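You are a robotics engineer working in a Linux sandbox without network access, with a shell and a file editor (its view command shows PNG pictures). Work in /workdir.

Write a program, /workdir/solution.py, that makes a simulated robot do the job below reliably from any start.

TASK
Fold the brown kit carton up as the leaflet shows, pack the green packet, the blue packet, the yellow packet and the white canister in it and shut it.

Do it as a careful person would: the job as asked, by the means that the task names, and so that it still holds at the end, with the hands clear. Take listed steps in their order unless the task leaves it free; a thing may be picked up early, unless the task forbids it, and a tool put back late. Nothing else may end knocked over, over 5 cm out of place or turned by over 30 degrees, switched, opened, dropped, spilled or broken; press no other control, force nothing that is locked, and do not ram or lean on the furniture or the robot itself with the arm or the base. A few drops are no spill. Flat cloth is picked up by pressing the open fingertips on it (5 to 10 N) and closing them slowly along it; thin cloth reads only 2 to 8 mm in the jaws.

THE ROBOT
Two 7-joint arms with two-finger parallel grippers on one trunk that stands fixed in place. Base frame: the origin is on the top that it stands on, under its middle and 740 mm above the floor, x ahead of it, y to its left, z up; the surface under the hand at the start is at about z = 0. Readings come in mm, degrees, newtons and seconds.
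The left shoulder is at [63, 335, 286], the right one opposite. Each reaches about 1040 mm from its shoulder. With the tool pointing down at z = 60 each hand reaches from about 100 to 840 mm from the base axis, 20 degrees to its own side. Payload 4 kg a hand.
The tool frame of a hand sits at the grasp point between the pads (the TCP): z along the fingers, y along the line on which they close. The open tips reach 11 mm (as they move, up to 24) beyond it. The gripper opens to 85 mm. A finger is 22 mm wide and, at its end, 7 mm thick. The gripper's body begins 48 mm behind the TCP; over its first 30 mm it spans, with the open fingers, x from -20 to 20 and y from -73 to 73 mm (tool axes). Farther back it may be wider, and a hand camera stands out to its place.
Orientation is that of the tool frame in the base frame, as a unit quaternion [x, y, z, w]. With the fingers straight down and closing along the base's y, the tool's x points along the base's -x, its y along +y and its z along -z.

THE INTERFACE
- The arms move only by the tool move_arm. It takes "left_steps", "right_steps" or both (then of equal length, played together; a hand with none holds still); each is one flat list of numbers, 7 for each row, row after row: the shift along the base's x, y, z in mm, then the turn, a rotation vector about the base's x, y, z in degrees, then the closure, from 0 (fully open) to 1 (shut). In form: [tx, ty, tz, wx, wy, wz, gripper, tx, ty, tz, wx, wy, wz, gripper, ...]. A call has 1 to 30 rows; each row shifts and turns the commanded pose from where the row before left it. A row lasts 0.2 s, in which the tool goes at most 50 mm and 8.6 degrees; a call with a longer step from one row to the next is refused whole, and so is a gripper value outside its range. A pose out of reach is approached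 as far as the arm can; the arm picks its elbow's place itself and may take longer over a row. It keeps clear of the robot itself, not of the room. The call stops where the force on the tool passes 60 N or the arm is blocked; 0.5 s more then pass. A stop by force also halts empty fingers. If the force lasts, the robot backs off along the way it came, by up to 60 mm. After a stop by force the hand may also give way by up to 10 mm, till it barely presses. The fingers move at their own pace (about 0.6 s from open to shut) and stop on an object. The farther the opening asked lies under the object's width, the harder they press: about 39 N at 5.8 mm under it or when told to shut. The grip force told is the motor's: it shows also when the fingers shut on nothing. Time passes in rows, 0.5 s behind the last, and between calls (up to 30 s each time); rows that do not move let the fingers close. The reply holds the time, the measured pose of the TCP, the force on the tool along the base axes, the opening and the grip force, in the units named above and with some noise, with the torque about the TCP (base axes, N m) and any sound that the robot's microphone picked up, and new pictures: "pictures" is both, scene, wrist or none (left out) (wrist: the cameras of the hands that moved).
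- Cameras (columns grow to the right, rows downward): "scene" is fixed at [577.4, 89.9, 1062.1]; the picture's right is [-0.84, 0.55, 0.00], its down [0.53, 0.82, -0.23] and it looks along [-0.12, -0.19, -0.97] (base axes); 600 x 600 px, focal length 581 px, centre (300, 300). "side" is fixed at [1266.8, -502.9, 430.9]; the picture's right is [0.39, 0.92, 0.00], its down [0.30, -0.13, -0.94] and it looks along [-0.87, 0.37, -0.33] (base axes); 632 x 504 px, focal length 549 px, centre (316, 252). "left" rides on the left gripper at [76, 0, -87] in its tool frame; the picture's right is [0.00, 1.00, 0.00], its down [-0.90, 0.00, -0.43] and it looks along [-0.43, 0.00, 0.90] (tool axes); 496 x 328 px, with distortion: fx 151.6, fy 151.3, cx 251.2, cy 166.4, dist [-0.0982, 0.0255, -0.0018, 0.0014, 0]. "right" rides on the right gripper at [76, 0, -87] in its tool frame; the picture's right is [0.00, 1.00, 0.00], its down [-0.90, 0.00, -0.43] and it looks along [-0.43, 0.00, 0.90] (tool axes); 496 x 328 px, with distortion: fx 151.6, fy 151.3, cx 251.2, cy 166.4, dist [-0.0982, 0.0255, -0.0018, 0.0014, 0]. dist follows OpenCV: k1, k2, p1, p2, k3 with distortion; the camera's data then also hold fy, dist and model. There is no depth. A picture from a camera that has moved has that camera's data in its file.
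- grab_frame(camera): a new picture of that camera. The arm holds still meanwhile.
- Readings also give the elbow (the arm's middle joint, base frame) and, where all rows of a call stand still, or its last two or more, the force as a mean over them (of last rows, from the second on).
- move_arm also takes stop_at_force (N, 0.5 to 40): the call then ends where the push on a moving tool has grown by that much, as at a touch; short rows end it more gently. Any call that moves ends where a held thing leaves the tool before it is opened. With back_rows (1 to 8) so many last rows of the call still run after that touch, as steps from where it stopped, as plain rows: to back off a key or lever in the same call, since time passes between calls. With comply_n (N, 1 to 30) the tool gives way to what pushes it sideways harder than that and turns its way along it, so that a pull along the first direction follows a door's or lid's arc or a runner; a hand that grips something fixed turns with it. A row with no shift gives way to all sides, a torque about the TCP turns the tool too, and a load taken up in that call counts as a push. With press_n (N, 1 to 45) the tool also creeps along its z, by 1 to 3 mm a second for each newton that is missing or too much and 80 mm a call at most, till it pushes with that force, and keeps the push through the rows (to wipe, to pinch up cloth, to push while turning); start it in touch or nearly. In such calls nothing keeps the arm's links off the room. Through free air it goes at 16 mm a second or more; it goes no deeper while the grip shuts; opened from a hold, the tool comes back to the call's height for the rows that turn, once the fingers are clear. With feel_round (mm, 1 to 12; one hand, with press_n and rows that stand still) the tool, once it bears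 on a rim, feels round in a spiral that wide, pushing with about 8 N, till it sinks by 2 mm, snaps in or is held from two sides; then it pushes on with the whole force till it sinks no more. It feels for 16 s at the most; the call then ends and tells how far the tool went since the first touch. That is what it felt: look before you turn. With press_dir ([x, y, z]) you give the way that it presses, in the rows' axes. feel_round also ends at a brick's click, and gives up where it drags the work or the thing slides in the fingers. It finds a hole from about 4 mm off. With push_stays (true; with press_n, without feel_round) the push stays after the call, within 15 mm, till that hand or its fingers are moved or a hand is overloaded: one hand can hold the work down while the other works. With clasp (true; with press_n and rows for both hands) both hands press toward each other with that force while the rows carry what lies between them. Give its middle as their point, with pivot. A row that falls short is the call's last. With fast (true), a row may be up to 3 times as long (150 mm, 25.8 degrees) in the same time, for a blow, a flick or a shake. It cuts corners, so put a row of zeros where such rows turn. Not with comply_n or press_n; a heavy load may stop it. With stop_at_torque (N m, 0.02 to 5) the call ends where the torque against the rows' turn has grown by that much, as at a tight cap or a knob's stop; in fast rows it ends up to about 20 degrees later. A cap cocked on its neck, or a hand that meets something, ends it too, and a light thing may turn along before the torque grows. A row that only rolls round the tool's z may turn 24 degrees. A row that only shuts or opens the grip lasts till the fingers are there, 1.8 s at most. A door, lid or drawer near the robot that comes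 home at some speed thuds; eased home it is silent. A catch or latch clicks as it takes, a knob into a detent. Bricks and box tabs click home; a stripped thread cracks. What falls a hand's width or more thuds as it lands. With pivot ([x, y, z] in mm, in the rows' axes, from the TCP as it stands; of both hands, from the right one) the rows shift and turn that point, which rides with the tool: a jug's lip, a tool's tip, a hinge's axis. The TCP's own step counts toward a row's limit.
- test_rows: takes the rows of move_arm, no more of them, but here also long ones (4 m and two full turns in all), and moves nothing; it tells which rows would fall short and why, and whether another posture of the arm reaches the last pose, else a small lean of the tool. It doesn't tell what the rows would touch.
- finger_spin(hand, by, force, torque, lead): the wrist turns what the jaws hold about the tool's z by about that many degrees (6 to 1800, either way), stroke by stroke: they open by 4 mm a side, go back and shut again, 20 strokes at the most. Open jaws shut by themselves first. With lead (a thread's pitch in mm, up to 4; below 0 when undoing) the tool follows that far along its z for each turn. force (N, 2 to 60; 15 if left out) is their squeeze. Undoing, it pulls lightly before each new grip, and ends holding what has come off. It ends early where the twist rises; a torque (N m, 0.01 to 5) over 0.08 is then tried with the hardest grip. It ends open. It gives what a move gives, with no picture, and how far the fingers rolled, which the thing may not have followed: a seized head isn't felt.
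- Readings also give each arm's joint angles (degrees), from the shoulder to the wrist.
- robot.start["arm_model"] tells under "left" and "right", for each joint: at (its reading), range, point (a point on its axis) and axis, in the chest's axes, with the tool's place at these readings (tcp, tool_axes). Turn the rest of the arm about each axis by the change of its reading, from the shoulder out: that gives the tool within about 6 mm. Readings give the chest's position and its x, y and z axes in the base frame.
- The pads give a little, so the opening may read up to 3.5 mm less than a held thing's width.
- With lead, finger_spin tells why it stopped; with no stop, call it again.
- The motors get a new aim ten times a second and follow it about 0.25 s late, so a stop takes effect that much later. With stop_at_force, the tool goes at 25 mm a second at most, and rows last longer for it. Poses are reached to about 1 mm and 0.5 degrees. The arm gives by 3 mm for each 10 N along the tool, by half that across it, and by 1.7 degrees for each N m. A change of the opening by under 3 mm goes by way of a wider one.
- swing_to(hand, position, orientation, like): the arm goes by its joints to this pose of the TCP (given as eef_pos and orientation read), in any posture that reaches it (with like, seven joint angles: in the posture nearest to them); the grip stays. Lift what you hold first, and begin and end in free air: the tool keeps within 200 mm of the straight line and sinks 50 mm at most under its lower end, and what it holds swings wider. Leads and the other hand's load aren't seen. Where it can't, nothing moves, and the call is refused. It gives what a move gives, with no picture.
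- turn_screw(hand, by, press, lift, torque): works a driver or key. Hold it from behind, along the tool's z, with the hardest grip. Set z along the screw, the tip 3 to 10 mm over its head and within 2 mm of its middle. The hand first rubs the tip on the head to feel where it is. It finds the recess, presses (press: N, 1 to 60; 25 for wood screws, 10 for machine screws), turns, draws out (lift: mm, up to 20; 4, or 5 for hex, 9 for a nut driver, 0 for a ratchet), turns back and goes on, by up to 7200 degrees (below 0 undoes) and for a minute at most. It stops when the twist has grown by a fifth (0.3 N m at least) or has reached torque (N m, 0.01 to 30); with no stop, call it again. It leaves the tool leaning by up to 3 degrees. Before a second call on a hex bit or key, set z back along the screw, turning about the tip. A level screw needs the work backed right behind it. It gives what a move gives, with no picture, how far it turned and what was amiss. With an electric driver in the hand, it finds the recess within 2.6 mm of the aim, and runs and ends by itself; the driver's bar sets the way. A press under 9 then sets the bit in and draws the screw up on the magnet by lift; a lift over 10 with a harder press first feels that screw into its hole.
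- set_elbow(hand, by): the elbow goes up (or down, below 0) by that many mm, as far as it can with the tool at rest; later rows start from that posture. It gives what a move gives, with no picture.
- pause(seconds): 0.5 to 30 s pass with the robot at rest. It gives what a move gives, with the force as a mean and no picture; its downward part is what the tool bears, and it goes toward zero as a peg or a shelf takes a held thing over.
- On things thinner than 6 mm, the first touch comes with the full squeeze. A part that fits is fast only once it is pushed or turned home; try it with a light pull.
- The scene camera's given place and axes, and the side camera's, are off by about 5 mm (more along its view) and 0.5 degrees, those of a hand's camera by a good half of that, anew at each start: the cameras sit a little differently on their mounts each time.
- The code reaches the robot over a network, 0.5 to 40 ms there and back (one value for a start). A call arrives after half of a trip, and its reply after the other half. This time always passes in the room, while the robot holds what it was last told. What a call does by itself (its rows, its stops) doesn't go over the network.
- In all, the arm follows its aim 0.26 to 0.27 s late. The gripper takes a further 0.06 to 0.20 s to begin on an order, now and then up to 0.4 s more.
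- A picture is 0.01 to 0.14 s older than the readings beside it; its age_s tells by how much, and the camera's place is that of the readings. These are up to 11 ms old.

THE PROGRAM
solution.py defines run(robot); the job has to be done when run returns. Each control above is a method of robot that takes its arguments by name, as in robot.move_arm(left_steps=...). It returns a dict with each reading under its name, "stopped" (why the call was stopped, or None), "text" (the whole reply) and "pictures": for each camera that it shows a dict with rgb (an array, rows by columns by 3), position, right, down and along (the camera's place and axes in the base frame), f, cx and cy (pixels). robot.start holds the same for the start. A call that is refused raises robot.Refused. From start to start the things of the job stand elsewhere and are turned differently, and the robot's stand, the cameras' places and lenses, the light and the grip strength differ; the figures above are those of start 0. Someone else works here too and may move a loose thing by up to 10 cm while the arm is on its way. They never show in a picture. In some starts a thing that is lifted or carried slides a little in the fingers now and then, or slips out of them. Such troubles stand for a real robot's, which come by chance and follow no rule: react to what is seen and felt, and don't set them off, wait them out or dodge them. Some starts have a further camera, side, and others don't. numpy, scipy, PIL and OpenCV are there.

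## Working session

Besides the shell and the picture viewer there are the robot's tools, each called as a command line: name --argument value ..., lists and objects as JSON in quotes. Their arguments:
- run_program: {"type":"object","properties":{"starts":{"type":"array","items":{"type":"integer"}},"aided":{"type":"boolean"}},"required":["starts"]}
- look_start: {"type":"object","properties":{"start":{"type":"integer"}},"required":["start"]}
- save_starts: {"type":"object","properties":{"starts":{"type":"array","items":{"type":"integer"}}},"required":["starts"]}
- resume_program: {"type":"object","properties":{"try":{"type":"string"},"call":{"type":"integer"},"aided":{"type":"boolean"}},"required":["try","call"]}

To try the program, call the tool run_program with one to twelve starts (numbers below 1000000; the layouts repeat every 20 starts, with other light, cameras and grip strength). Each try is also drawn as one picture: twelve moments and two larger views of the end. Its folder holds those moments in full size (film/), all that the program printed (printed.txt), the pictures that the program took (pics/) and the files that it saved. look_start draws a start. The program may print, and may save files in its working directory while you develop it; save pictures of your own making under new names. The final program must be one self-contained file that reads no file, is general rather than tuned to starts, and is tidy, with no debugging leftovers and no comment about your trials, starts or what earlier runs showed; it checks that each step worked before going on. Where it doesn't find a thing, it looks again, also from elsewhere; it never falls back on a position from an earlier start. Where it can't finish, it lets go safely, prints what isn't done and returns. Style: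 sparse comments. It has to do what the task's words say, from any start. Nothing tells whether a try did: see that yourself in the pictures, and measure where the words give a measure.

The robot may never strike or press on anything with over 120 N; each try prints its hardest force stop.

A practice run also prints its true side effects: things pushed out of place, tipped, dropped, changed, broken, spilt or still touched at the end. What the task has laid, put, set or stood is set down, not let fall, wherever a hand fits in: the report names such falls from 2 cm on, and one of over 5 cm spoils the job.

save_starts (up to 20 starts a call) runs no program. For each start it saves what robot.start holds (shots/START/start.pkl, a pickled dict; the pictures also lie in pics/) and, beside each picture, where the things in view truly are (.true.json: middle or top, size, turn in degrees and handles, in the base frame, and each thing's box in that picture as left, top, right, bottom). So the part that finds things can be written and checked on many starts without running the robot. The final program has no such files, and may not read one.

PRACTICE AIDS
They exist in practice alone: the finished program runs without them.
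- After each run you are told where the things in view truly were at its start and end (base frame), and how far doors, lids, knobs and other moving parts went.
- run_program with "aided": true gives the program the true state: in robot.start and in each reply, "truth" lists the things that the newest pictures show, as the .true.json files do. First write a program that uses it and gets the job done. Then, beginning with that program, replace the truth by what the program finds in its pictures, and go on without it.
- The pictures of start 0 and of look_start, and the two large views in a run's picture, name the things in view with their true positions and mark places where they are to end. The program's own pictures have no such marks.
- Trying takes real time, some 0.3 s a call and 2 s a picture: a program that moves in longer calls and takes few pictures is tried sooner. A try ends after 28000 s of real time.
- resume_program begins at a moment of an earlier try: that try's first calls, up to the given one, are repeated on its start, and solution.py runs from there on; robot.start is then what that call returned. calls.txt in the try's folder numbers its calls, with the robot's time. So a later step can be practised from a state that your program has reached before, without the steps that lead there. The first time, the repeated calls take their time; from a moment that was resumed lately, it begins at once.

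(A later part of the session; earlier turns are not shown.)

run_program --starts '[204,205,208,209,211,212,213,214,215,216,219,202]' --aided true

```text
start 204: the program ran to its end; ended at 1088 s after 521 calls; force stops 0; side effects: none; picture: runs/055_start204/film.png
truly, at the start (base frame, mm): brown kit carton middle [237.0, -229.0, 2.0], turned 59.0 degrees; green packet middle [311.0, -458.0, 9.0], turned -121.0 degrees; brown kit carton inside top [236.0, -228.0, 3.0], turned 59.0 degrees; blue packet middle [176.0, -436.0, 9.0], turned -70.0 degrees; yellow packet middle [297.0, -19.0, 9.0], turned 155.0 degrees; white canister middle [273.0, 42.0, 9.0], turned 87.0 degrees; brown kit carton right side middle [297.0, -130.0, 2.0], turned to 0.0 degrees (shut 90.0, open 0.0); brown kit carton right front ear middle [380.0, -180.0, 2.0], turned to -0.0 degrees (shut 90.0, open 0.0); brown kit carton right back ear middle [215.0, -81.0, 2.0], turned to 0.0 degrees (shut 90.0, open 0.0); brown kit carton front wall middle [320.0, -279.0, 2.0], turned to -0.0 degrees (shut 90.0, open 0.0); brown kit carton wall top middle [344.0, -293.0, 2.0], turned to -0.0 degrees (shut 90.0, open 0.0); brown kit carton inner wall middle [367.0, -307.0, 2.0], turned to -0.0 degrees (shut 90.0, open 0.0); brown kit carton back wall middle [154.0, -180.0, 2.0], turned to -0.0 degrees (shut 90.0, open 0.0); brown kit carton right lid wing middle [128.0, -41.0, 2.0], turned to 0.0 degrees (shut 90.0, open 0.0); brown kit carton left front ear middle [261.0, -379.0, 2.0], turned to -0.0 degrees (shut 90.0, open 0.0); brown kit carton lid middle [76.0, -133.0, 2.0], turned to -0.0 degrees (shut 90.0, open 0.0)
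truly, at the end (base frame, mm): brown kit carton middle [397.0, 83.0, 2.0], turned 58.0 degrees; green packet middle [311.0, -458.0, 9.0], turned -121.0 degrees; brown kit carton inside top [395.0, 84.0, 3.0], turned 58.0 degrees; blue packet middle [176.0, -436.0, 9.0], turned -70.0 degrees; yellow packet middle [224.0, -528.0, 9.0], turned 154.0 degrees; white canister middle [147.0, -577.0, 9.0], turned 87.0 degrees; carton leaflet middle [-34.0, -657.0, 133.0], turned 100.0 degrees
truly, parts that move: brown kit carton right side turns from 90 (shut) to 0 (open) degrees: 0 at the start, 0 to 138.6 on the way, 88.6 at the end; brown kit carton right front ear turns from 90 (shut) to 0 (open) degrees: -0 at the start, -8.5 to 152.2 on the way, 89.6 at the end; brown kit carton right back ear turns from 90 (shut) to 0 (open) degrees: 0 at the start, -8.4 to 152.3 on the way, 86.4 at the end; brown kit carton front wall turns from 90 (shut) to 0 (open) degrees: -0 at the start, -0 to 92.2 on the way, 89.6 at the end; brown kit carton wall top turns from 90 (shut) to 0 (open) degrees: -0 at the start, -0 to 98.8 on the way, 77 at the end; brown kit carton inner wall turns from 90 (shut) to 0 (open) degrees: -0 at the start, -0.6 to 110.3 on the way, 101.9 at the end; brown kit carton back wall turns from 90 (shut) to 0 (open) degrees: -0 at the start, -0.9 to 4.7 on the way, -0.1 at the end; brown kit carton right lid wing turns from 90 (shut) to 0 (open) degrees: 0 at the start, 0 to 0.5 on the way, 0.4 at the end
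Setback: the tabs did not click home
Setback: the tabs did not click home
Setback: the tabs did not click home
Setback: the tabs did not click home
FAILED 8 locking the front wall [] GiveUp('the tabs did not click home')

start 205: the program ran to its end; ended at 921 s after 452 calls; force stops 1, the hardest at 60 N; side effects: none; picture: runs/055_start205/film.png
truly, at the start (base frame, mm): brown kit carton middle [388.0, -31.0, 2.0], turned 125.0 degrees; green packet middle [617.0, -205.0, 9.0], turned -68.0 degrees; brown kit carton inside top [387.0, -32.0, 3.0], turned 125.0 degrees; blue packet middle [517.0, -229.0, 9.0], turned 106.0 degrees; yellow packet middle [218.0, 76.0, 9.0], turned 153.0 degrees; white canister middle [260.0, 126.0, 9.0], turned 79.0 degrees; brown kit carton right front ear middle [402.0, 120.0, 2.0], turned to -0.0 degrees (shut 90.0, open 0.0); carton leaflet middle [493.0, -473.0, 133.0], turned 145.0 degrees; brown kit carton inner wall middle [513.0, 55.0, 2.0], turned to -0.0 degrees (shut 90.0, open 0.0); brown kit carton wall top middle [491.0, 39.0, 2.0], turned to -0.0 degrees (shut 90.0, open 0.0); brown kit carton front wall middle [468.0, 24.0, 2.0], turned to -0.0 degrees (shut 90.0, open 0.0); brown kit carton right side middle [322.0, 64.0, 2.0], turned to 0.0 degrees (shut 90.0, open 0.0); brown kit carton left back ear middle [376.0, -181.0, 2.0], turned to 0.0 degrees (shut 90.0, open 0.0); brown kit carton left side middle [455.0, -127.0, 2.0], turned to 0.0 degrees (shut 90.0, open 0.0); brown kit carton left front ear middle [535.0, -71.0, 2.0], turned to -0.0 degrees (shut 90.0, open 0.0); brown kit carton left lid wing middle [292.0, -226.0, 2.0], turned to 0.0 degrees (shut 90.0, open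 0.0)
truly, at the end (base frame, mm): brown kit carton middle [452.0, -24.0, 2.0], turned 126.0 degrees; green packet middle [617.0, -205.0, 9.0], turned -68.0 degrees; brown kit carton inside top [451.0, -25.0, 3.0], turned 126.0 degrees; blue packet middle [549.0, -276.0, 9.0], turned 106.0 degrees; yellow packet middle [218.0, 76.0, 9.0], turned 153.0 degrees; white canister middle [260.0, 126.0, 9.0], turned 79.0 degrees; carton leaflet middle [493.0, -473.0, 133.0], turned 145.0 degrees
truly, parts that move: brown kit carton right front ear turns from 90 (shut) to 0 (open) degrees: -0 at the start, -18.3 to 153.5 on the way, 88.3 at the end; brown kit carton inner wall turns from 90 (shut) to 0 (open) degrees: -0 at the start, -0.5 to 80.3 on the way, 23.8 at the end; brown kit carton wall top turns from 90 (shut) to 0 (open) degrees: -0 at the start, -0.1 to 125 on the way, 65.2 at the end; brown kit carton front wall turns from 90 (shut) to 0 (open) degrees: -0 at the start, -0.1 to 91.8 on the way, 13.4 at the end; brown kit carton right side turns from 90 (shut) to 0 (open) degrees: 0 at the start, 0 to 142.7 on the way, 79.6 at the end; brown kit carton left back ear turns from 90 (shut) to 0 (open) degrees: 0 at the start, -11.8 to 152 on the way, 86.5 at the end; brown kit carton left side turns from 90 (shut) to 0 (open) degrees: 0 at the start, 0 to 140.3 on the way, 78.6 at the end; brown kit carton left front ear turns from 90 (shut) to 0 (open) degrees: -0 at the start, -11.9 to 153.7 on the way, 88.7 at the end
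Setback: the arm was stopped: stopped in row 4 (right hand): the force on the tool passed its limit at 60 N (the readings are from after the stop); the commanded pose is now the measured one
Setback: the tabs did not click home
Setback: the tabs did not click home
Setback: the tabs did not click home
Setback: the tabs did not click home
FAILED 8 locking the front wall [] GiveUp('the tabs did not click home')

start 208: the program ran to its end; ended at 1160 s after 671 calls; force stops 0; side effects: none; picture: runs/055_start208/film.png
truly, at the start (base frame, mm): brown kit carton middle [346.0, -87.0, 2.0], turned 154.0 degrees; green packet middle [596.0, -289.0, 9.0], turned -178.0 degrees; brown kit carton inside top [346.0, -89.0, 3.0], turned 154.0 degrees; blue packet middle [491.0, -235.0, 9.0], turned 179.0 degrees; yellow packet middle [187.0, 56.0, 9.0], turned -107.0 degrees; white canister middle [236.0, 234.0, 9.0], turned 126.0 degrees; brown kit carton left back ear middle [408.0, -224.0, 2.0], turned to 0.0 degrees (shut 90.0, open 0.0); brown kit carton left lid wing middle [357.0, -305.0, 2.0], turned to 0.0 degrees (shut 90.0, open 0.0); brown kit carton inner wall middle [413.0, 49.0, 2.0], turned to -0.0 degrees (shut 90.0, open 0.0); brown kit carton left front ear middle [494.0, -51.0, 2.0], turned to -0.0 degrees (shut 90.0, open 0.0); brown kit carton wall top middle [401.0, 24.0, 2.0], turned to -0.0 degrees (shut 90.0, open 0.0); carton leaflet middle [478.0, -550.0, 133.0], turned 151.0 degrees; brown kit carton front wall middle [389.0, -1.0, 2.0], turned to -0.0 degrees (shut 90.0, open 0.0); brown kit carton left side middle [451.0, -139.0, 2.0], turned to 0.0 degrees (shut 90.0, open 0.0); brown kit carton lid middle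 [264.0, -255.0, 2.0], turned to -0.0 degrees (shut 90.0, open 0.0); brown kit carton back wall middle [304.0, -174.0, 2.0], turned to -0.0 degrees (shut 90.0, open 0.0)
truly, at the end (base frame, mm): carton leaflet middle [478.0, -550.0, 133.0], turned 151.0 degrees; brown kit carton wall top middle [307.0, -290.0, 51.0], turned to 82.3 degrees (shut 90.0, open 0.0); brown kit carton front wall middle [306.0, -293.0, 26.0], turned to 89.5 degrees (shut 90.0, open 0.0); brown kit carton inner wall middle [309.0, -287.0, 27.0], turned to 96.8 degrees (shut 90.0, open 0.0); brown kit carton lid flap middle [311.0, -283.0, 30.0], turned to 86.8 degrees (shut 90.0, open 0.0)
truly, parts that move: brown kit carton left back ear turns from 90 (shut) to 0 (open) degrees: 0 at the start, -12 to 153.4 on the way, 89.5 at the end; brown kit carton left lid wing turns from 90 (shut) to 0 (open) degrees: 0 at the start, 0 to 148 on the way, 87.7 at the end; brown kit carton inner wall turns from 90 (shut) to 0 (open) degrees: -0 at the start, -0.7 to 110.8 on the way, 96.8 at the end; brown kit carton left front ear turns from 90 (shut) to 0 (open) degrees: -0 at the start, -12 to 153.3 on the way, 89.6 at the end; brown kit carton wall top turns from 90 (shut) to 0 (open) degrees: -0 at the start, -0.1 to 98.9 on the way, 82.3 at the end; brown kit carton front wall turns from 90 (shut) to 0 (open) degrees: -0 at the start, -0 to 91.8 on the way, 89.5 at the end; brown kit carton left side turns from 90 (shut) to 0 (open) degrees: 0 at the start, 0 to 140.3 on the way, 88.9 at the end; brown kit carton lid turns from 90 (shut) to 0 (open) degrees: -0 at the start, -0.2 to 92.8 on the way, 92.8 at the end
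Setback: the tabs did not click home
END call 671 real 1318 fr=90 to=82 in=97 ba=87 li=93 fl=87 s+=89 w+=88 e++=90 e-+=90 s-=89 w-=88 e+-=90 e--=90

start 209: the program ran to its end; ended at 1183 s after 625 calls; force stops 0; side effects: none; picture: runs/055_start209/film.png
truly, at the start (base frame, mm): brown kit carton middle [360.0, -290.0, 2.0], turned 54.0 degrees; green packet middle [288.0, -477.0, 9.0], turned 46.0 degrees; brown kit carton inside top [359.0, -289.0, 3.0], turned 54.0 degrees; blue packet middle [336.0, -653.0, 9.0], turned -40.0 degrees; yellow packet middle [392.0, -20.0, 9.0], turned -35.0 degrees; white canister middle [326.0, -39.0, 9.0], turned 170.0 degrees; brown kit carton right back ear middle [351.0, -140.0, 2.0], turned to 0.0 degrees (shut 90.0, open 0.0); brown kit carton right lid wing middle [268.0, -93.0, 2.0], turned to 0.0 degrees (shut 90.0, open 0.0); brown kit carton inner wall middle [483.0, -379.0, 2.0], turned to -0.0 degrees (shut 90.0, open 0.0); brown kit carton left front ear middle [371.0, -441.0, 2.0], turned to -0.0 degrees (shut 90.0, open 0.0); brown kit carton wall top middle [461.0, -363.0, 2.0], turned to -0.0 degrees (shut 90.0, open 0.0); brown kit carton right side middle [429.0, -196.0, 2.0], turned to 0.0 degrees (shut 90.0, open 0.0); brown kit carton front wall middle [438.0, -347.0, 2.0], turned to -0.0 degrees (shut 90.0, open 0.0); brown kit carton back wall middle [282.0, -234.0, 2.0], turned to -0.0 degrees (shut 90.0, open 0.0); brown kit carton lid middle [209.0, -180.0, 2.0], turned to -0.0 degrees (shut 90.0, open 0.0); brown kit carton left side middle [292.0, -384.0, 2.0], turned to 0.0 degrees (shut 90.0, open 0.0)
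truly, at the end (base frame, mm): brown kit carton middle [381.0, -140.0, 2.0], turned -29.0 degrees; green packet middle [421.0, -127.0, 12.0], turned 61.0 degrees; brown kit carton inside top [381.0, -139.0, 3.0], turned -29.0 degrees; blue packet middle [370.0, -100.0, 12.0], turned 60.0 degrees; yellow packet middle [392.0, -176.0, 12.0], turned -120.0 degrees; white canister middle [226.0, 200.0, 9.0], turned 170.0 degrees; carton leaflet middle [72.0, -752.0, 133.0], turned 104.0 degrees
truly, parts that move: brown kit carton right back ear turns from 90 (shut) to 0 (open) degrees: 0 at the start, -13.6 to 152 on the way, 87.6 at the end; brown kit carton right lid wing turns from 90 (shut) to 0 (open) degrees: 0 at the start, 0 to 146.1 on the way, 85.1 at the end; brown kit carton inner wall turns from 90 (shut) to 0 (open) degrees: -0 at the start, -0.8 to 110.5 on the way, 98 at the end; brown kit carton left front ear turns from 90 (shut) to 0 (open) degrees: -0 at the start, -14.3 to 153.2 on the way, 89.6 at the end; brown kit carton wall top turns from 90 (shut) to 0 (open) degrees: -0 at the start, -0 to 99 on the way, 81.1 at the end; brown kit carton right side turns from 90 (shut) to 0 (open) degrees: 0 at the start, 0 to 141.1 on the way, 88.9 at the end; brown kit carton front wall turns from 90 (shut) to 0 (open) degrees: -0 at the start, -0.1 to 91.6 on the way, 89.5 at the end; brown kit carton back wall turns from 90 (shut) to 0 (open) degrees: -0 at the start, -0.5 to 29.5 on the way, 29.4 at the end
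FAILED 15 packing the yellow packet ['yellow packet'] GiveUp('the yellow packet is not to be seen')

start 211: the program ran to its end; ended at 1242 s after 686 calls; force stops 0; side effects: none; picture: runs/055_start211/film.png
truly, at the start (base frame, mm): brown kit carton middle [223.0, 7.0, 2.0], turned -86.0 degrees; green packet middle [125.0, 209.0, 9.0], turned -167.0 degrees; brown kit carton inside top [225.0, 7.0, 3.0], turned -86.0 degrees; blue packet middle [221.0, 277.0, 9.0], turned 52.0 degrees; yellow packet middle [151.0, -233.0, 9.0], turned -96.0 degrees; white canister middle [338.0, -180.0, 9.0], turned -158.0 degrees; carton leaflet middle [437.0, 409.0, 133.0], turned -81.0 degrees; brown kit carton right lid wing middle [420.0, -86.0, 2.0], turned to 0.0 degrees (shut 90.0, open 0.0); brown kit carton right back ear middle [326.0, -102.0, 2.0], turned to 0.0 degrees (shut 90.0, open 0.0); brown kit carton left lid wing middle [406.0, 125.0, 2.0], turned to 0.0 degrees (shut 90.0, open 0.0); brown kit carton lid middle [410.0, 19.0, 2.0], turned to -0.0 degrees (shut 90.0, open 0.0); brown kit carton lid flap middle [496.0, 25.0, 2.0], turned to 0.0 degrees (shut 90.0, open 0.0); brown kit carton left back ear middle [311.0, 129.0, 2.0], turned to 0.0 degrees (shut 90.0, open 0.0); brown kit carton back wall middle [319.0, 13.0, 2.0], turned to -0.0 degrees (shut 90.0, open 0.0); brown kit carton right side middle [230.0, -109.0, 2.0], turned to 0.0 degrees (shut 90.0, open 0.0); brown kit carton left side middle [216.0, 123.0, 2.0], turned to 0.0 degrees (shut 90.0, open 0.0)
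truly, at the end (base frame, mm): brown kit carton middle [531.0, -14.0, 2.0], turned 164.0 degrees; brown kit carton inside top [531.0, -15.0, 3.0], turned 164.0 degrees; carton leaflet middle [437.0, 409.0, 133.0], turned -81.0 degrees
truly, parts that move: brown kit carton right lid wing turns from 90 (shut) to 0 (open) degrees: 0 at the start, 0 to 147.8 on the way, 87.7 at the end; brown kit carton right back ear turns from 90 (shut) to 0 (open) degrees: 0 at the start, -13.8 to 155 on the way, 89.4 at the end; brown kit carton left lid wing turns from 90 (shut) to 0 (open) degrees: 0 at the start, 0 to 145.9 on the way, 87.7 at the end; brown kit carton lid turns from 90 (shut) to 0 (open) degrees: -0 at the start, -0.2 to 92.2 on the way, 92.2 at the end; brown kit carton lid flap turns from 90 (shut) to 0 (open) degrees: 0 at the start, 0 to 102.2 on the way, 87.4 at the end; brown kit carton left back ear turns from 90 (shut) to 0 (open) degrees: 0 at the start, -13.7 to 153.7 on the way, 89.4 at the end; brown kit carton back wall turns from 90 (shut) to 0 (open) degrees: -0 at the start, -0.8 to 90.5 on the way, 87.5 at the end; brown kit carton right side turns from 90 (shut) to 0 (open) degrees: 0 at the start, 0 to 141.2 on the way, 89.2 at the end
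END call 686 real 1362 fr=89 to=83 in=96 ba=88 li=92 fl=87 s+=89 w+=88 e++=90 e-+=89 s-=89 w-=88 e+-=90 e--=89

start 212: the program ran to its end; ended at 1099 s after 639 calls; force stops 0; side effects: none; picture: runs/055_start212/film.png
truly, at the start (base frame, mm): brown kit carton middle [335.0, -37.0, 2.0], turned 104.0 degrees; green packet middle [568.0, -134.0, 9.0], turned 37.0 degrees; brown kit carton inside top [333.0, -37.0, 3.0], turned 104.0 degrees; blue packet middle [621.0, -289.0, 9.0], turned 44.0 degrees; yellow packet middle [241.0, 208.0, 9.0], turned 68.0 degrees; white canister middle [179.0, 245.0, 9.0], turned -37.0 degrees; brown kit carton left front ear middle [458.0, -125.0, 2.0], turned to -0.0 degrees (shut 90.0, open 0.0); brown kit carton left side middle [364.0, -149.0, 2.0], turned to 0.0 degrees (shut 90.0, open 0.0); brown kit carton wall top middle [455.0, -6.0, 2.0], turned to -0.0 degrees (shut 90.0, open 0.0); brown kit carton inner wall middle [482.0, 1.0, 2.0], turned to -0.0 degrees (shut 90.0, open 0.0); brown kit carton front wall middle [428.0, -13.0, 2.0], turned to -0.0 degrees (shut 90.0, open 0.0); brown kit carton right front ear middle [401.0, 100.0, 2.0], turned to -0.0 degrees (shut 90.0, open 0.0); brown kit carton left back ear middle [271.0, -173.0, 2.0], turned to 0.0 degrees (shut 90.0, open 0.0); brown kit carton right side middle [306.0, 76.0, 2.0], turned to 0.0 degrees (shut 90.0, open 0.0); brown kit carton back wall middle [242.0, -61.0, 2.0], turned to -0.0 degrees (shut 90.0, open 0.0); brown kit carton left lid wing middle [177.0, -186.0, 2.0], turned to 0.0 degrees (shut 90.0, open 0.0)
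truly, at the end (base frame, mm): carton leaflet middle [450.0, -583.0, 133.0], turned 147.0 degrees; brown kit carton wall top middle [270.0, -291.0, 51.0], turned to 84.8 degrees (shut 90.0, open 0.0); brown kit carton front wall middle [269.0, -294.0, 26.0], turned to 89.4 degrees (shut 90.0, open 0.0); brown kit carton inner wall middle [272.0, -288.0, 27.0], turned to 94.5 degrees (shut 90.0, open 0.0); brown kit carton right side middle [384.0, -278.0, 26.0], turned to 89.4 degrees (shut 90.0, open 0.0)
truly, parts that move: brown kit carton left front ear turns from 90 (shut) to 0 (open) degrees: -0 at the start, -14.8 to 152.9 on the way, 89.6 at the end; brown kit carton left side turns from 90 (shut) to 0 (open) degrees: 0 at the start, 0 to 141.7 on the way, 89 at the end; brown kit carton wall top turns from 90 (shut) to 0 (open) degrees: -0 at the start, -0.1 to 98.7 on the way, 84.8 at the end; brown kit carton inner wall turns from 90 (shut) to 0 (open) degrees: -0 at the start, -0.9 to 102.3 on the way, 94.5 at the end; brown kit carton front wall turns from 90 (shut) to 0 (open) degrees: -0 at the start, -0 to 91.5 on the way, 89.4 at the end; brown kit carton right front ear turns from 90 (shut) to 0 (open) degrees: -0 at the start, -16.3 to 151.9 on the way, 89.6 at the end; brown kit carton left back ear turns from 90 (shut) to 0 (open) degrees: 0 at the start, -14.8 to 153.6 on the way, 89.5 at the end; brown kit carton right side turns from 90 (shut) to 0 (open) degrees: 0 at the start, 0 to 141.9 on the way, 89.4 at the end
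END call 639 real 1238 fr=89 to=85 in=94 ba=88 li=94 fl=86 s+=89 w+=88 e++=90 e-+=90 s-=89 w-=86 e+-=90 e--=90

start 213: the program ran to its end; ended at 1193 s after 636 calls; force stops 0; side effects: none; picture: runs/055_start213/film.png
truly, at the start (base frame, mm): brown kit carton middle [252.0, -54.0, 2.0], turned 138.0 degrees; green packet middle [448.0, -158.0, 9.0], turned 150.0 degrees; brown kit carton inside top [251.0, -55.0, 3.0], turned 138.0 degrees; blue packet middle [369.0, -232.0, 9.0], turned 8.0 degrees; yellow packet middle [150.0, 125.0, 9.0], turned -68.0 degrees; white canister middle [41.0, 124.0, 9.0], turned 159.0 degrees; brown kit carton inner wall middle [353.0, 58.0, 2.0], turned to -0.0 degrees (shut 90.0, open 0.0); brown kit carton left side middle [338.0, -132.0, 2.0], turned to 0.0 degrees (shut 90.0, open 0.0); brown kit carton wall top middle [335.0, 38.0, 2.0], turned to -0.0 degrees (shut 90.0, open 0.0); brown kit carton left front ear middle [403.0, -60.0, 2.0], turned to -0.0 degrees (shut 90.0, open 0.0); brown kit carton left back ear middle [273.0, -203.0, 2.0], turned to 0.0 degrees (shut 90.0, open 0.0); brown kit carton front wall middle [316.0, 17.0, 2.0], turned to -0.0 degrees (shut 90.0, open 0.0); brown kit carton right front ear middle [231.0, 96.0, 2.0], turned to -0.0 degrees (shut 90.0, open 0.0); brown kit carton left lid wing middle [202.0, -266.0, 2.0], turned to 0.0 degrees (shut 90.0, open 0.0); carton leaflet middle [294.0, -560.0, 133.0], turned 147.0 degrees; brown kit carton back wall middle [187.0, -125.0, 2.0], turned to -0.0 degrees (shut 90.0, open 0.0)
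truly, at the end (base frame, mm): brown kit carton middle [307.0, -223.0, 2.0], turned -30.0 degrees; green packet middle [346.0, -210.0, 12.0], turned -121.0 degrees; brown kit carton inside top [308.0, -222.0, 3.0], turned -30.0 degrees; blue packet middle [296.0, -180.0, 12.0], turned 60.0 degrees; yellow packet middle [318.0, -263.0, 12.0], turned -120.0 degrees; white canister middle [41.0, 124.0, 9.0], turned 159.0 degrees; carton leaflet middle [294.0, -560.0, 133.0], turned 147.0 degrees; brown kit carton wall top middle [273.0, -283.0, 51.0], turned to 80.1 degrees (shut 90.0, open 0.0); brown kit carton front wall middle [271.0, -286.0, 26.0], turned to 89.5 degrees (shut 90.0, open 0.0); brown kit carton inner wall middle [275.0, -280.0, 28.0], turned to 98.9 degrees (shut 90.0, open 0.0); brown kit carton right side middle [387.0, -269.0, 26.0], turned to 88.9 degrees (shut 90.0, open 0.0)
truly, parts that move: brown kit carton inner wall turns from 90 (shut) to 0 (open) degrees: -0 at the start, -1.6 to 111 on the way, 98.9 at the end; brown kit carton left side turns from 90 (shut) to 0 (open) degrees: 0 at the start, 0 to 140.7 on the way, 88.9 at the end; brown kit carton wall top turns from 90 (shut) to 0 (open) degrees: -0 at the start, -0.1 to 98.8 on the way, 80.1 at the end; brown kit carton left front ear turns from 90 (shut) to 0 (open) degrees: -0 at the start, -12.7 to 155.9 on the way, 89.6 at the end; brown kit carton left back ear turns from 90 (shut) to 0 (open) degrees: 0 at the start, -12.7 to 153.1 on the way, 87.6 at the end; brown kit carton front wall turns from 90 (shut) to 0 (open) degrees: -0 at the start, -0 to 91.6 on the way, 89.5 at the end; brown kit carton right front ear turns from 90 (shut) to 0 (open) degrees: -0 at the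 start, -14.9 to 153.5 on the way, 89.6 at the end; brown kit carton left lid wing turns from 90 (shut) to 0 (open) degrees: 0 at the start, 0 to 147.3 on the way, 85 at the end
FAILED 15 packing the yellow packet ['yellow packet'] GiveUp('the yellow packet is not to be seen')

start 214: the program ran to its end; ended at 729 s after 349 calls; force stops 1, the hardest at 74 N; side effects: kit input on the floor; picture: runs/055_start214/film.png
truly, at the start (base frame, mm): brown kit carton middle [400.0, -47.0, 2.0], turned 136.0 degrees; green packet middle [517.0, -229.0, 9.0], turned -139.0 degrees; brown kit carton inside top [398.0, -48.0, 3.0], turned 136.0 degrees; blue packet middle [641.0, -100.0, 9.0], turned -75.0 degrees; yellow packet middle [206.0, 100.0, 9.0], turned -24.0 degrees; white canister middle [158.0, -12.0, 9.0], turned -52.0 degrees; carton leaflet middle [500.0, -474.0, 133.0], turned 147.0 degrees; brown kit carton left back ear middle [417.0, -197.0, 2.0], turned to 0.0 degrees (shut 90.0, open 0.0); brown kit carton left side middle [483.0, -128.0, 2.0], turned to 0.0 degrees (shut 90.0, open 0.0); brown kit carton left lid wing middle [344.0, -257.0, 2.0], turned to 0.0 degrees (shut 90.0, open 0.0); brown kit carton right front ear middle [384.0, 103.0, 2.0], turned to -0.0 degrees (shut 90.0, open 0.0); brown kit carton inner wall middle [505.0, 62.0, 2.0], turned to -0.0 degrees (shut 90.0, open 0.0); brown kit carton wall top middle [486.0, 42.0, 2.0], turned to -0.0 degrees (shut 90.0, open 0.0); brown kit carton front wall middle [466.0, 22.0, 2.0], turned to -0.0 degrees (shut 90.0, open 0.0); brown kit carton back wall middle [333.0, -117.0, 2.0], turned to -0.0 degrees (shut 90.0, open 0.0); brown kit carton left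 front ear middle [551.0, -57.0, 2.0], turned to -0.0 degrees (shut 90.0, open 0.0)
truly, at the end (base frame, mm): brown kit carton middle [375.0, 96.0, 2.0], turned 143.0 degrees; green packet middle [676.0, -41.0, 9.0], turned 140.0 degrees; brown kit carton inside top [374.0, 94.0, 3.0], turned 143.0 degrees; blue packet middle [791.0, 187.0, -731.0], turned -96.0 degrees; yellow packet middle [206.0, 100.0, 9.0], turned -24.0 degrees; white canister middle [130.0, 10.0, 9.0], turned -49.0 degrees
truly, parts that move: brown kit carton left back ear turns from 90 (shut) to 0 (open) degrees: 0 at the start, -11.6 to 152.5 on the way, 87.5 at the end; brown kit carton left side turns from 90 (shut) to 0 (open) degrees: 0 at the start, 0 to 140.1 on the way, 83.8 at the end; brown kit carton left lid wing turns from 90 (shut) to 0 (open) degrees: 0 at the start, 0 to 0.1 on the way, -0 at the end; brown kit carton right front ear turns from 90 (shut) to 0 (open) degrees: -0 at the start, -13.6 to 152.5 on the way, 87.8 at the end; brown kit carton inner wall turns from 90 (shut) to 0 (open) degrees: -0 at the start, -1.2 to 0.4 on the way, -1.2 at the end; brown kit carton wall top turns from 90 (shut) to 0 (open) degrees: -0 at the start, -1.2 to 0.2 on the way, -1 at the end; brown kit carton front wall turns from 90 (shut) to 0 (open) degrees: -0 at the start, -0 to 1.2 on the way, 0.1 at the end; brown kit carton back wall turns from 90 (shut) to 0 (open) degrees: -0 at the start, -0 to 0.3 on the way, 0 at the end
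Setback: the fingers slide off the card's edge
Setback: the fingers slide off the card's edge
Setback: the arm was stopped: stopped (right hand): the force on the tool passed its limit at 74 N (the readings are from after the stop); the commanded pose is now the measured one
Setback: the carton has moved
FAILED 7 raising the front wall [] GiveUp('the carton has moved')

start 215: the program ran to its end; ended at 1284 s after 736 calls; force stops 0; side effects: none; picture: runs/055_start215/film.png
truly, at the start (base frame, mm): brown kit carton middle [239.0, -58.0, 2.0], turned 114.0 degrees; green packet middle [384.0, -219.0, 9.0], turned 151.0 degrees; brown kit carton inside top [238.0, -59.0, 3.0], turned 114.0 degrees; blue packet middle [481.0, -187.0, 9.0], turned 171.0 degrees; yellow packet middle [72.0, 70.0, 9.0], turned -3.0 degrees; white canister middle [116.0, 140.0, 9.0], turned -48.0 degrees; carton leaflet middle [317.0, -525.0, 133.0], turned 135.0 degrees; brown kit carton inner wall middle [378.0, 3.0, 2.0], turned to -0.0 degrees (shut 90.0, open 0.0); brown kit carton wall top middle [353.0, -8.0, 2.0], turned to -0.0 degrees (shut 90.0, open 0.0); brown kit carton front wall middle [327.0, -19.0, 2.0], turned to -0.0 degrees (shut 90.0, open 0.0); brown kit carton right front ear middle [281.0, 87.0, 2.0], turned to -0.0 degrees (shut 90.0, open 0.0); brown kit carton left front ear middle [375.0, -125.0, 2.0], turned to -0.0 degrees (shut 90.0, open 0.0); brown kit carton left side middle [287.0, -164.0, 2.0], turned to 0.0 degrees (shut 90.0, open 0.0); brown kit carton left back ear middle [199.0, -203.0, 2.0], turned to 0.0 degrees (shut 90.0, open 0.0); brown kit carton right side middle [192.0, 48.0, 2.0], turned to 0.0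 degrees (shut 90.0, open 0.0)
truly, at the end (base frame, mm): carton leaflet middle [317.0, -525.0, 133.0], turned 135.0 degrees; brown kit carton wall top middle [257.0, -238.0, 51.0], turned to 82.0 degrees (shut 90.0, open 0.0)
truly, parts that move: brown kit carton inner wall turns from 90 (shut) to 0 (open) degrees: -0 at the start, -0.8 to 107.1 on the way, 97.7 at the end; brown kit carton wall top turns from 90 (shut) to 0 (open) degrees: -0 at the start, -0.1 to 98.7 on the way, 82 at the end; brown kit carton front wall turns from 90 (shut) to 0 (open) degrees: -0 at the start, -0 to 91 on the way, 89.5 at the end; brown kit carton right front ear turns from 90 (shut) to 0 (open) degrees: -0 at the start, -17.9 to 152.8 on the way, 89.6 at the end; brown kit carton left front ear turns from 90 (shut) to 0 (open) degrees: -0 at the start, -13.3 to 152.4 on the way, 89.6 at the end; brown kit carton left side turns from 90 (shut) to 0 (open) degrees: 0 at the start, 0 to 141 on the way, 88.8 at the end; brown kit carton left back ear turns from 90 (shut) to 0 (open) degrees: 0 at the start, -13.3 to 155.4 on the way, 89.5 at the end; brown kit carton right side turns from 90 (shut) to 0 (open) degrees: 0 at the start, 0 to 142.5 on the way, 89.3 at the end
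Setback: the jaws did not get the blue packet alone
END call 736 real 1456 fr=90 to=82 in=98 ba=87 li=93 fl=86 s+=89 w+=88 e++=90 e-+=90 s-=89 w-=88 e+-=90 e--=90

start 216: the program ran to its end; ended at 1155 s after 664 calls; force stops 0; side effects: none; picture: runs/055_start216/film.png
truly, at the start (base frame, mm): brown kit carton middle [303.0, -81.0, 2.0], turned 99.0 degrees; green packet middle [385.0, -257.0, 9.0], turned 14.0 degrees; brown kit carton inside top [301.0, -82.0, 3.0], turned 99.0 degrees; blue packet middle [534.0, -268.0, 9.0], turned -32.0 degrees; yellow packet middle [206.0, 107.0, 9.0], turned 170.0 degrees; white canister middle [39.0, 81.0, 9.0], turned -114.0 degrees; carton leaflet middle [377.0, -514.0, 133.0], turned 146.0 degrees; brown kit carton right front ear middle [381.0, 49.0, 2.0], turned to -0.0 degrees (shut 90.0, open 0.0); brown kit carton inner wall middle [452.0, -58.0, 2.0], turned to -0.0 degrees (shut 90.0, open 0.0); brown kit carton wall top middle [425.0, -62.0, 2.0], turned to -0.0 degrees (shut 90.0, open 0.0); brown kit carton front wall middle [398.0, -66.0, 2.0], turned to -0.0 degrees (shut 90.0, open 0.0); brown kit carton right side middle [285.0, 34.0, 2.0], turned to 0.0 degrees (shut 90.0, open 0.0); brown kit carton left front ear middle [417.0, -181.0, 2.0], turned to -0.0 degrees (shut 90.0, open 0.0); brown kit carton left side middle [321.0, -196.0, 2.0], turned to 0.0 degrees (shut 90.0, open 0.0); brown kit carton left back ear middle [226.0, -211.0, 2.0], turned to 0.0 degrees (shut 90.0, open 0.0); brown kit carton right back ear middle [190.0, 18.0, 2.0], turned to 0.0 degrees (shut 90.0, open 0.0)
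truly, at the end (base frame, mm): carton leaflet middle [377.0, -514.0, 133.0], turned 146.0 degrees; brown kit carton wall top middle [306.0, -252.0, 51.0], turned to 82.9 degrees (shut 90.0, open 0.0)
truly, parts that move: brown kit carton right front ear turns from 90 (shut) to 0 (open) degrees: -0 at the start, -17.5 to 152.3 on the way, 89.6 at the end; brown kit carton inner wall turns from 90 (shut) to 0 (open) degrees: -0 at the start, -0.8 to 109.4 on the way, 96.4 at the end; brown kit carton wall top turns from 90 (shut) to 0 (open) degrees: -0 at the start, -0 to 98.7 on the way, 82.9 at the end; brown kit carton front wall turns from 90 (shut) to 0 (open) degrees: -0 at the start, -0 to 91.1 on the way, 89.5 at the end; brown kit carton right side turns from 90 (shut) to 0 (open) degrees: 0 at the start, 0 to 142.4 on the way, 89.3 at the end; brown kit carton left front ear turns from 90 (shut) to 0 (open) degrees: -0 at the start, -13 to 152.5 on the way, 89.6 at the end; brown kit carton left side turns from 90 (shut) to 0 (open) degrees: 0 at the start, 0 to 140.8 on the way, 89.4 at the end; brown kit carton left back ear turns from 90 (shut) to 0 (open) degrees: 0 at the start, -13 to 153.6 on the way, 89.4 at the end
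END call 664 real 1302 fr=90 to=83 in=96 ba=87 li=93 fl=86 s+=89 w+=88 e++=90 e-+=89 s-=89 w-=88 e+-=90 e--=89

start 219: the program ran to its end; ended at 1167 s after 677 calls; force stops 0; side effects: none; picture: runs/055_start219/film.png
truly, at the start (base frame, mm): brown kit carton middle [243.0, 40.0, 2.0], turned 99.0 degrees; green packet middle [574.0, -141.0, 9.0], turned 48.0 degrees; brown kit carton inside top [242.0, 40.0, 3.0], turned 99.0 degrees; blue packet middle [429.0, -265.0, 9.0], turned 14.0 degrees; yellow packet middle [131.0, 224.0, 9.0], turned -128.0 degrees; white canister middle [207.0, 295.0, 9.0], turned -145.0 degrees; brown kit carton right front ear middle [322.0, 169.0, 2.0], turned to -0.0 degrees (shut 90.0, open 0.0); brown kit carton inner wall middle [393.0, 63.0, 2.0], turned to -0.0 degrees (shut 90.0, open 0.0); brown kit carton wall top middle [366.0, 59.0, 2.0], turned to -0.0 degrees (shut 90.0, open 0.0); brown kit carton front wall middle [339.0, 54.0, 2.0], turned to -0.0 degrees (shut 90.0, open 0.0); brown kit carton left front ear middle [357.0, -60.0, 2.0], turned to -0.0 degrees (shut 90.0, open 0.0); brown kit carton left side middle [261.0, -75.0, 2.0], turned to 0.0 degrees (shut 90.0, open 0.0); brown kit carton right side middle [226.0, 155.0, 2.0], turned to 0.0 degrees (shut 90.0, open 0.0); brown kit carton left back ear middle [166.0, -89.0, 2.0], turned to 0.0 degrees (shut 90.0, open 0.0); brown kit carton back wall middle [148.0, 26.0, 2.0], turned to -0.0 degrees (shut 90.0, open 0.0)
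truly, at the end (base frame, mm): brown kit carton inside top [340.0, -194.0, 3.0], turned -30.0 degrees; carton leaflet middle [363.0, -499.0, 133.0], turned 147.0 degrees; brown kit carton wall top middle [304.0, -255.0, 51.0], turned to 83.9 degrees (shut 90.0, open 0.0)
truly, parts that move: brown kit carton right front ear turns from 90 (shut) to 0 (open) degrees: -0 at the start, -20.4 to 154.3 on the way, 89.6 at the end; brown kit carton inner wall turns from 90 (shut) to 0 (open) degrees: -0 at the start, -0.6 to 109.8 on the way, 96.5 at the end; brown kit carton wall top turns from 90 (shut) to 0 (open) degrees: -0 at the start, -0.1 to 98.6 on the way, 83.9 at the end; brown kit carton front wall turns from 90 (shut) to 0 (open) degrees: -0 at the start, -0 to 91 on the way, 89.5 at the end; brown kit carton left front ear turns from 90 (shut) to 0 (open) degrees: -0 at the start, -17.9 to 153.2 on the way, 89.6 at the end; brown kit carton left side turns from 90 (shut) to 0 (open) degrees: 0 at the start, 0 to 142.5 on the way, 88.9 at the end; brown kit carton right side turns from 90 (shut) to 0 (open) degrees: 0 at the start, 0 to 143.4 on the way, 89.5 at the end; brown kit carton left back ear turns from 90 (shut) to 0 (open) degrees: 0 at the start, -17.9 to 152.1 on the way, 89.6 at the end
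END call 677 real 1308 fr=90 to=84 in=96 ba=88 li=94 fl=84 s+=90 w+=88 e++=90 e-+=90 s-=89 w-=88 e+-=90 e--=90

start 202: the program ran to its end; ended at 952 s after 461 calls; force stops 0; side effects: none; picture: runs/055_start202/film.png
truly, at the start (base frame, mm): brown kit carton middle [309.0, -87.0, 2.0], turned 148.0 degrees; green packet middle [452.0, -313.0, 9.0], turned -57.0 degrees; brown kit carton inside top [309.0, -89.0, 3.0], turned 148.0 degrees; blue packet middle [507.0, -225.0, 9.0], turned 122.0 degrees; yellow packet middle [103.0, -10.0, 9.0], turned 89.0 degrees; white canister middle [46.0, 105.0, 9.0], turned 161.0 degrees; carton leaflet middle [411.0, -635.0, 133.0], turned 141.0 degrees; brown kit carton left front ear middle [459.0, -66.0, 2.0], turned to -0.0 degrees (shut 90.0, open 0.0); brown kit carton left back ear middle [357.0, -230.0, 2.0], turned to 0.0 degrees (shut 90.0, open 0.0); brown kit carton left lid wing middle [298.0, -305.0, 2.0], turned to 0.0 degrees (shut 90.0, open 0.0); brown kit carton inner wall middle [390.0, 41.0, 2.0], turned to -0.0 degrees (shut 90.0, open 0.0); brown kit carton wall top middle [375.0, 18.0, 2.0], turned to -0.0 degrees (shut 90.0, open 0.0); brown kit carton front wall middle [360.0, -6.0, 2.0], turned to -0.0 degrees (shut 90.0, open 0.0); brown kit carton left side middle [408.0, -149.0, 2.0], turned to 0.0 degrees (shut 90.0, open 0.0); brown kit carton right front ear middle [263.0, 57.0, 2.0], turned to -0.0 degrees (shut 90.0, open 0.0)
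truly, at the end (base frame, mm): brown kit carton middle [342.0, -205.0, 2.0], turned 148.0 degrees; green packet middle [528.0, -352.0, 9.0], turned -54.0 degrees; brown kit carton inside top [341.0, -206.0, 3.0], turned 148.0 degrees; blue packet middle [525.0, -449.0, 9.0], turned 125.0 degrees; yellow packet middle [103.0, -10.0, 9.0], turned 89.0 degrees; white canister middle [46.0, 105.0, 9.0], turned 161.0 degrees; carton leaflet middle [407.0, -658.0, 133.0], turned 146.0 degrees; brown kit carton left lid wing middle [330.0, -422.0, 2.0], turned to 0.3 degrees (shut 90.0, open 0.0); brown kit carton lid flap middle [196.0, -436.0, 2.0], turned to 0.3 degrees (shut 90.0, open 0.0); brown kit carton lid middle [242.0, -363.0, 2.0], turned to 0.1 degrees (shut 90.0, open 0.0); brown kit carton left back ear middle [362.0, -299.0, 29.0], turned to 87.3 degrees (shut 90.0, open 0.0)
truly, parts that move: brown kit carton left front ear turns from 90 (shut) to 0 (open) degrees: -0 at the start, -11.7 to 153 on the way, 84 at the end; brown kit carton left back ear turns from 90 (shut) to 0 (open) degrees: 0 at the start, -11.7 to 154 on the way, 87.3 at the end; brown kit carton left lid wing turns from 90 (shut) to 0 (open) degrees: 0 at the start, 0 to 0.3 on the way, 0.3 at the end; brown kit carton inner wall turns from 90 (shut) to 0 (open) degrees: -0 at the start, -1.6 to 76.2 on the way, 20.7 at the end; brown kit carton wall top turns from 90 (shut) to 0 (open) degrees: -0 at the start, -0 to 98.8 on the way, 57.5 at the end; brown kit carton front wall turns from 90 (shut) to 0 (open) degrees: -0 at the start, -0 to 92 on the way, 16.5 at the end; brown kit carton left side turns from 90 (shut) to 0 (open) degrees: 0 at the start, 0 to 140.2 on the way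, 83.5 at the end; brown kit carton right front ear turns from 90 (shut) to 0 (open) degrees: -0 at the start, -16.6 to 152.5 on the way, 84.1 at the end
Setback: the tabs did not click home
Setback: the tabs did not click home
Setback: the tabs did not click home
Setback: the tabs did not click home
FAILED 8 locking the front wall [] GiveUp('the tabs did not click home')
```

```bash
cd /workdir; for s in 204 208; do echo == $s; awk '/STEP 8/,/STEP 9/' runs/055_start$s/log.txt | grep -v things | sed 's/q3.*q6 [0-9]*//' | cut -c1-170 | head -42; done
```

```text
== 204
STEP 8 call 346 t=709 real=746 locking the front wall
  350 720s look a0.96 [413.  82. 327.] err [0.9 1.  0.4] fr=51/51 to=31/31 in=2/1 s-=84/84
      do 351 l [-16.8   6.    6. ] F [-6.  1. 40.] w0.3 -4
  358 733s look a0.97 [413.  82. 327.] err [ 0.1 -0.3  0.3] in=-1/1 s-=87/84
  engage left right Press F [-5.  4. 42.]
      do 359 r [170.   -2.8  64.1] F [0. 1. 0.] w55.2  oF [-6.  0. 41.]
      do 360 r [64.4 -0.6 52.7] F [1. 0. 2.] w57.2  oF [-6.  1. 41.]
      do 361 r [55.9  1.1 35. ] F [-0. -4. 10.] w39.1  oF [-6.  1. 41.]
      do 365 r [60.4  2.1 22.1] F [-1. -0. 10.] w41.1 
      do 366 r [66.3  1.9 21.1] F [-2. -1. 10.] w43.5 
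      do 367 r [67.1  1.2 24.5] F [-2.  1. 12.] w37.1 
      do 369 r [67.   2.4  9.4] F [-1. -1. 12.] w47.2 
      do 370 r [68.6 -0.6 14.2] F [-0.  0. -0.] w46.8 
      do 371 r [62.6 -1.3 17.2] F [-0.  0.  0.] w48.6 
      do 372 r [69.8 -1.2 17.9] F [0. 0. 2.] w50.2 
      do 373 r [68.6 -2.  18.8] F [-1.  1. -1.] w46.4 
      do 375 r [68.4  0.2  8. ] F [-2. -3. 11.] w47.7 
      do 376 r [67.7 -1.8 14.4] F [-1.  0. -1.] w47.7 
      do 377 r [61.9 -2.8 16.7] F [-1.  2.  1.] w48.4 
      do 378 r [69.  -2.6 18.2] F [1. 0. 1.] w50.6 
      do 379 r [69.5 -2.6 18.9] F [ 1. -0. -0.] w47.5 
      do 381 r [69.8 -1.8  8. ] F [ 1. -3.  8.] w47.5 
      do 382 r [68.5 -0.7 14.7] F [-0.  0. -1.] w47.1 
      do 384 r [ 66.8   1.2 109.2] F [ 1.  0. -0.] w70.3 
PRINT Setback: the tabs did not click home
  391 809s look a0.94 [414.  78. 327.] err [1.3 1.5 0.2] to=72/58 in=108/35 s-=94/84
  395 821s look a0.94 [413.  78. 327.] err [0.8 1.2 0.3] to=51/58 in=111/35 s-=85/84
      do 396 l [-17.7   5.2   5.9] F [-10.   1.  43.] w0.3 
  403 834s look a0.94 [413.  76. 327.] err [0.2 0.6 0.1] in=115/35
  engage left right Press F [-8.  4. 42.]
      do 404 r [171.5  -1.3  64.2] F [1. 0. 0.] w55.6  oF [-9. -1. 41.]
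      do 405 r [65.4  0.6 49.6] F [ 1.  0. -0.] w55.6  oF [-9. -0. 42.]
      do 406 r [64.   0.6 37.3] F [ 6. -5. 14.] w51.6  oF [-8. -1. 41.]
      do 410 r [64.8  3.4 25.6] F [ 2. -0. 15.] w48.4 
  ! 411 move_arm ['stopped in row 5 (right hand): the held thing left the tool; the commanded pose is now the measured one']
      do 412 r [67.1  2.5 22.8] F [-4. -3. 16.] w19.7 
      do 413 r [68.4  2.3 22.1] F [-1. -1. 13.] w14.9 
      do 415 r [77.4  4.2 19.6] F [ 8. -5. 30.] w15.7 
      do 416 r [73.2  3.8 21. ] F [ 4. -0. 15.] w15.3 
      do 417 r [61.7  0.4 15.4] F [-2. -1.  6.] w29.6 
      do 418 r [66.6  2.6 21.7] F [-4. -0. 16.] w22.1 
      do 419 r [67.3  2.1 22.1] F [-2.  0. 14.] w15.1 
== 208
STEP 8 call 254 t=510 real=603 locking the front wall
  257 518s look a0.96 [377. -69.  64.] err [ 1.   0.9 -0.1] e--=94/88
      do 258 r [-16.9   6.4   5.9] F [-8.  3. 41.] w0.0 
  264 527s look a0.94 [378. -69.  64.] err [-0.2  0.1  0. ]
  engage right left Press F [-6. -5. 40.]
      do 265 l [171.2  -0.4  64.1] F [-0. -0. -0.] w55.4  oF [-6.  3. 40.]
      do 266 l [64.3 -0.1 51.5] F [2. 0. 3.] w58.0  oF [-7.  4. 41.]
      do 267 l [55.1 -0.3 33.5] F [ 1.  1. 12.] w39.3  oF [-5.  2. 40.]
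      do 270 l [60.3 -0.4 19.7] F [1. 0. 9.] w42.7 
      do 271 l [66.9 -0.9 18.7] F [ 0. -0.  5.] w44.9 
      do 272 l [66.8 -0.9 20.8] F [-1. -1.  7.] w39.5 
      do 274 l [67.3 -1.5  7.6] F [0. 0. 9.] w47.8 
      do 275 l [67.7 -0.9 13.8] F [-1.  0. -0.] w44.4 
      do 276 l [61.3 -0.7 18. ] F [-1.  0.  4.] w42.8 
      do 277 l [69.4 -0.8 18.1] F [-1. -1.  2.] w45.0 
      do 278 l [67.5 -1.  21.5] F [-3.  0.  8.] w35.3 
      do 280 l [68.5 -3.4 19.7] F [ 5.  8. 38.] w20.0 
      do 281 l [68.5 -3.4 19.7] F [ 2. -1. 17.] w20.0 
      do 282 l [63.2  0.  14.3] F [ 0. -0.  1.] w29.5 
      do 283 l [67.8 -1.6 18.3] F [1. 1. 6.] w26.7 
      do 284 l [68.4 -0.3 15.6] F [ 1. -0.  0.] w11.2 
      do 286 l [68.  -2.9  8.3] F [ 1.  2. 16.] w11.2 
      do 287 l [68.1 -1.4 10.9] F [-0.  0. -0.] w10.4 
      do 289 l [ 66.9  -0.7 109.6] F [ 0.  0. -0.] w70.5 
PRINT Setback: the tabs did not click home
  295 593s look a0.98 [377. -68.  64.] err [0.  1.4 0.5] fr=90/90 to=58/70 in=90/109 s+=92/88 e++=85/90 s-=87/88
  298 604s look a0.97 [377. -68.  64.] err [0.1 1.  0.1] to=54/70 in=94/109
      do 299 r [-16.    5.6   5.9] F [-5.  3. 41.] w0.0 
  305 613s look a0.98 [379. -69.  64.] err [0.1 0.5 0.2] e+-=82/90
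  engage right left Press F [-5. -4. 41.]
      do 306 l [170.5  -0.1  64.9] F [-0. -0. -0.] w55.5  oF [-6.  3. 40.]
      do 307 l [64.4  0.6 49.7] F [1. 0. 1.] w55.5  oF [-5.  2. 40.]
      do 308 l [55.7  0.4 27.9] F [0. 0. 0.] w33.7  oF [-5.  2. 40.]
      do 311 l [63.1  1.1 14.2] F [-0.  1.  0.] w28.0 
      do 312 l [67.3 -0.3 17.1] F [-2.  1.  5.] w16.9 
      do 313 l [69.3  0.1 15.6] F [-0. -0. -0.] w9.1 
  ! 315 move_arm ['heard: click, click']
      do 315 l [67.6 -1.4  4.3] F [2. 0. 9.] w9.1 
      do 316 l [67.9 -0.4 11.5] F [ 1.  0. -1.] w9.1 
      do 318 l [ 67.4   0.1 112.3] F [-0.  0.  0.] w70.1 
  324 648s look a0.98 [379. -69.  64.] err [-0.5  0.5  0.2] to=90/81 in=90/98 s+=89/89 e++=90/90 e+-=90/90
STEP 9 call 324 t=648 real=746 creasing the wings ('wing', 1) 5 76
```

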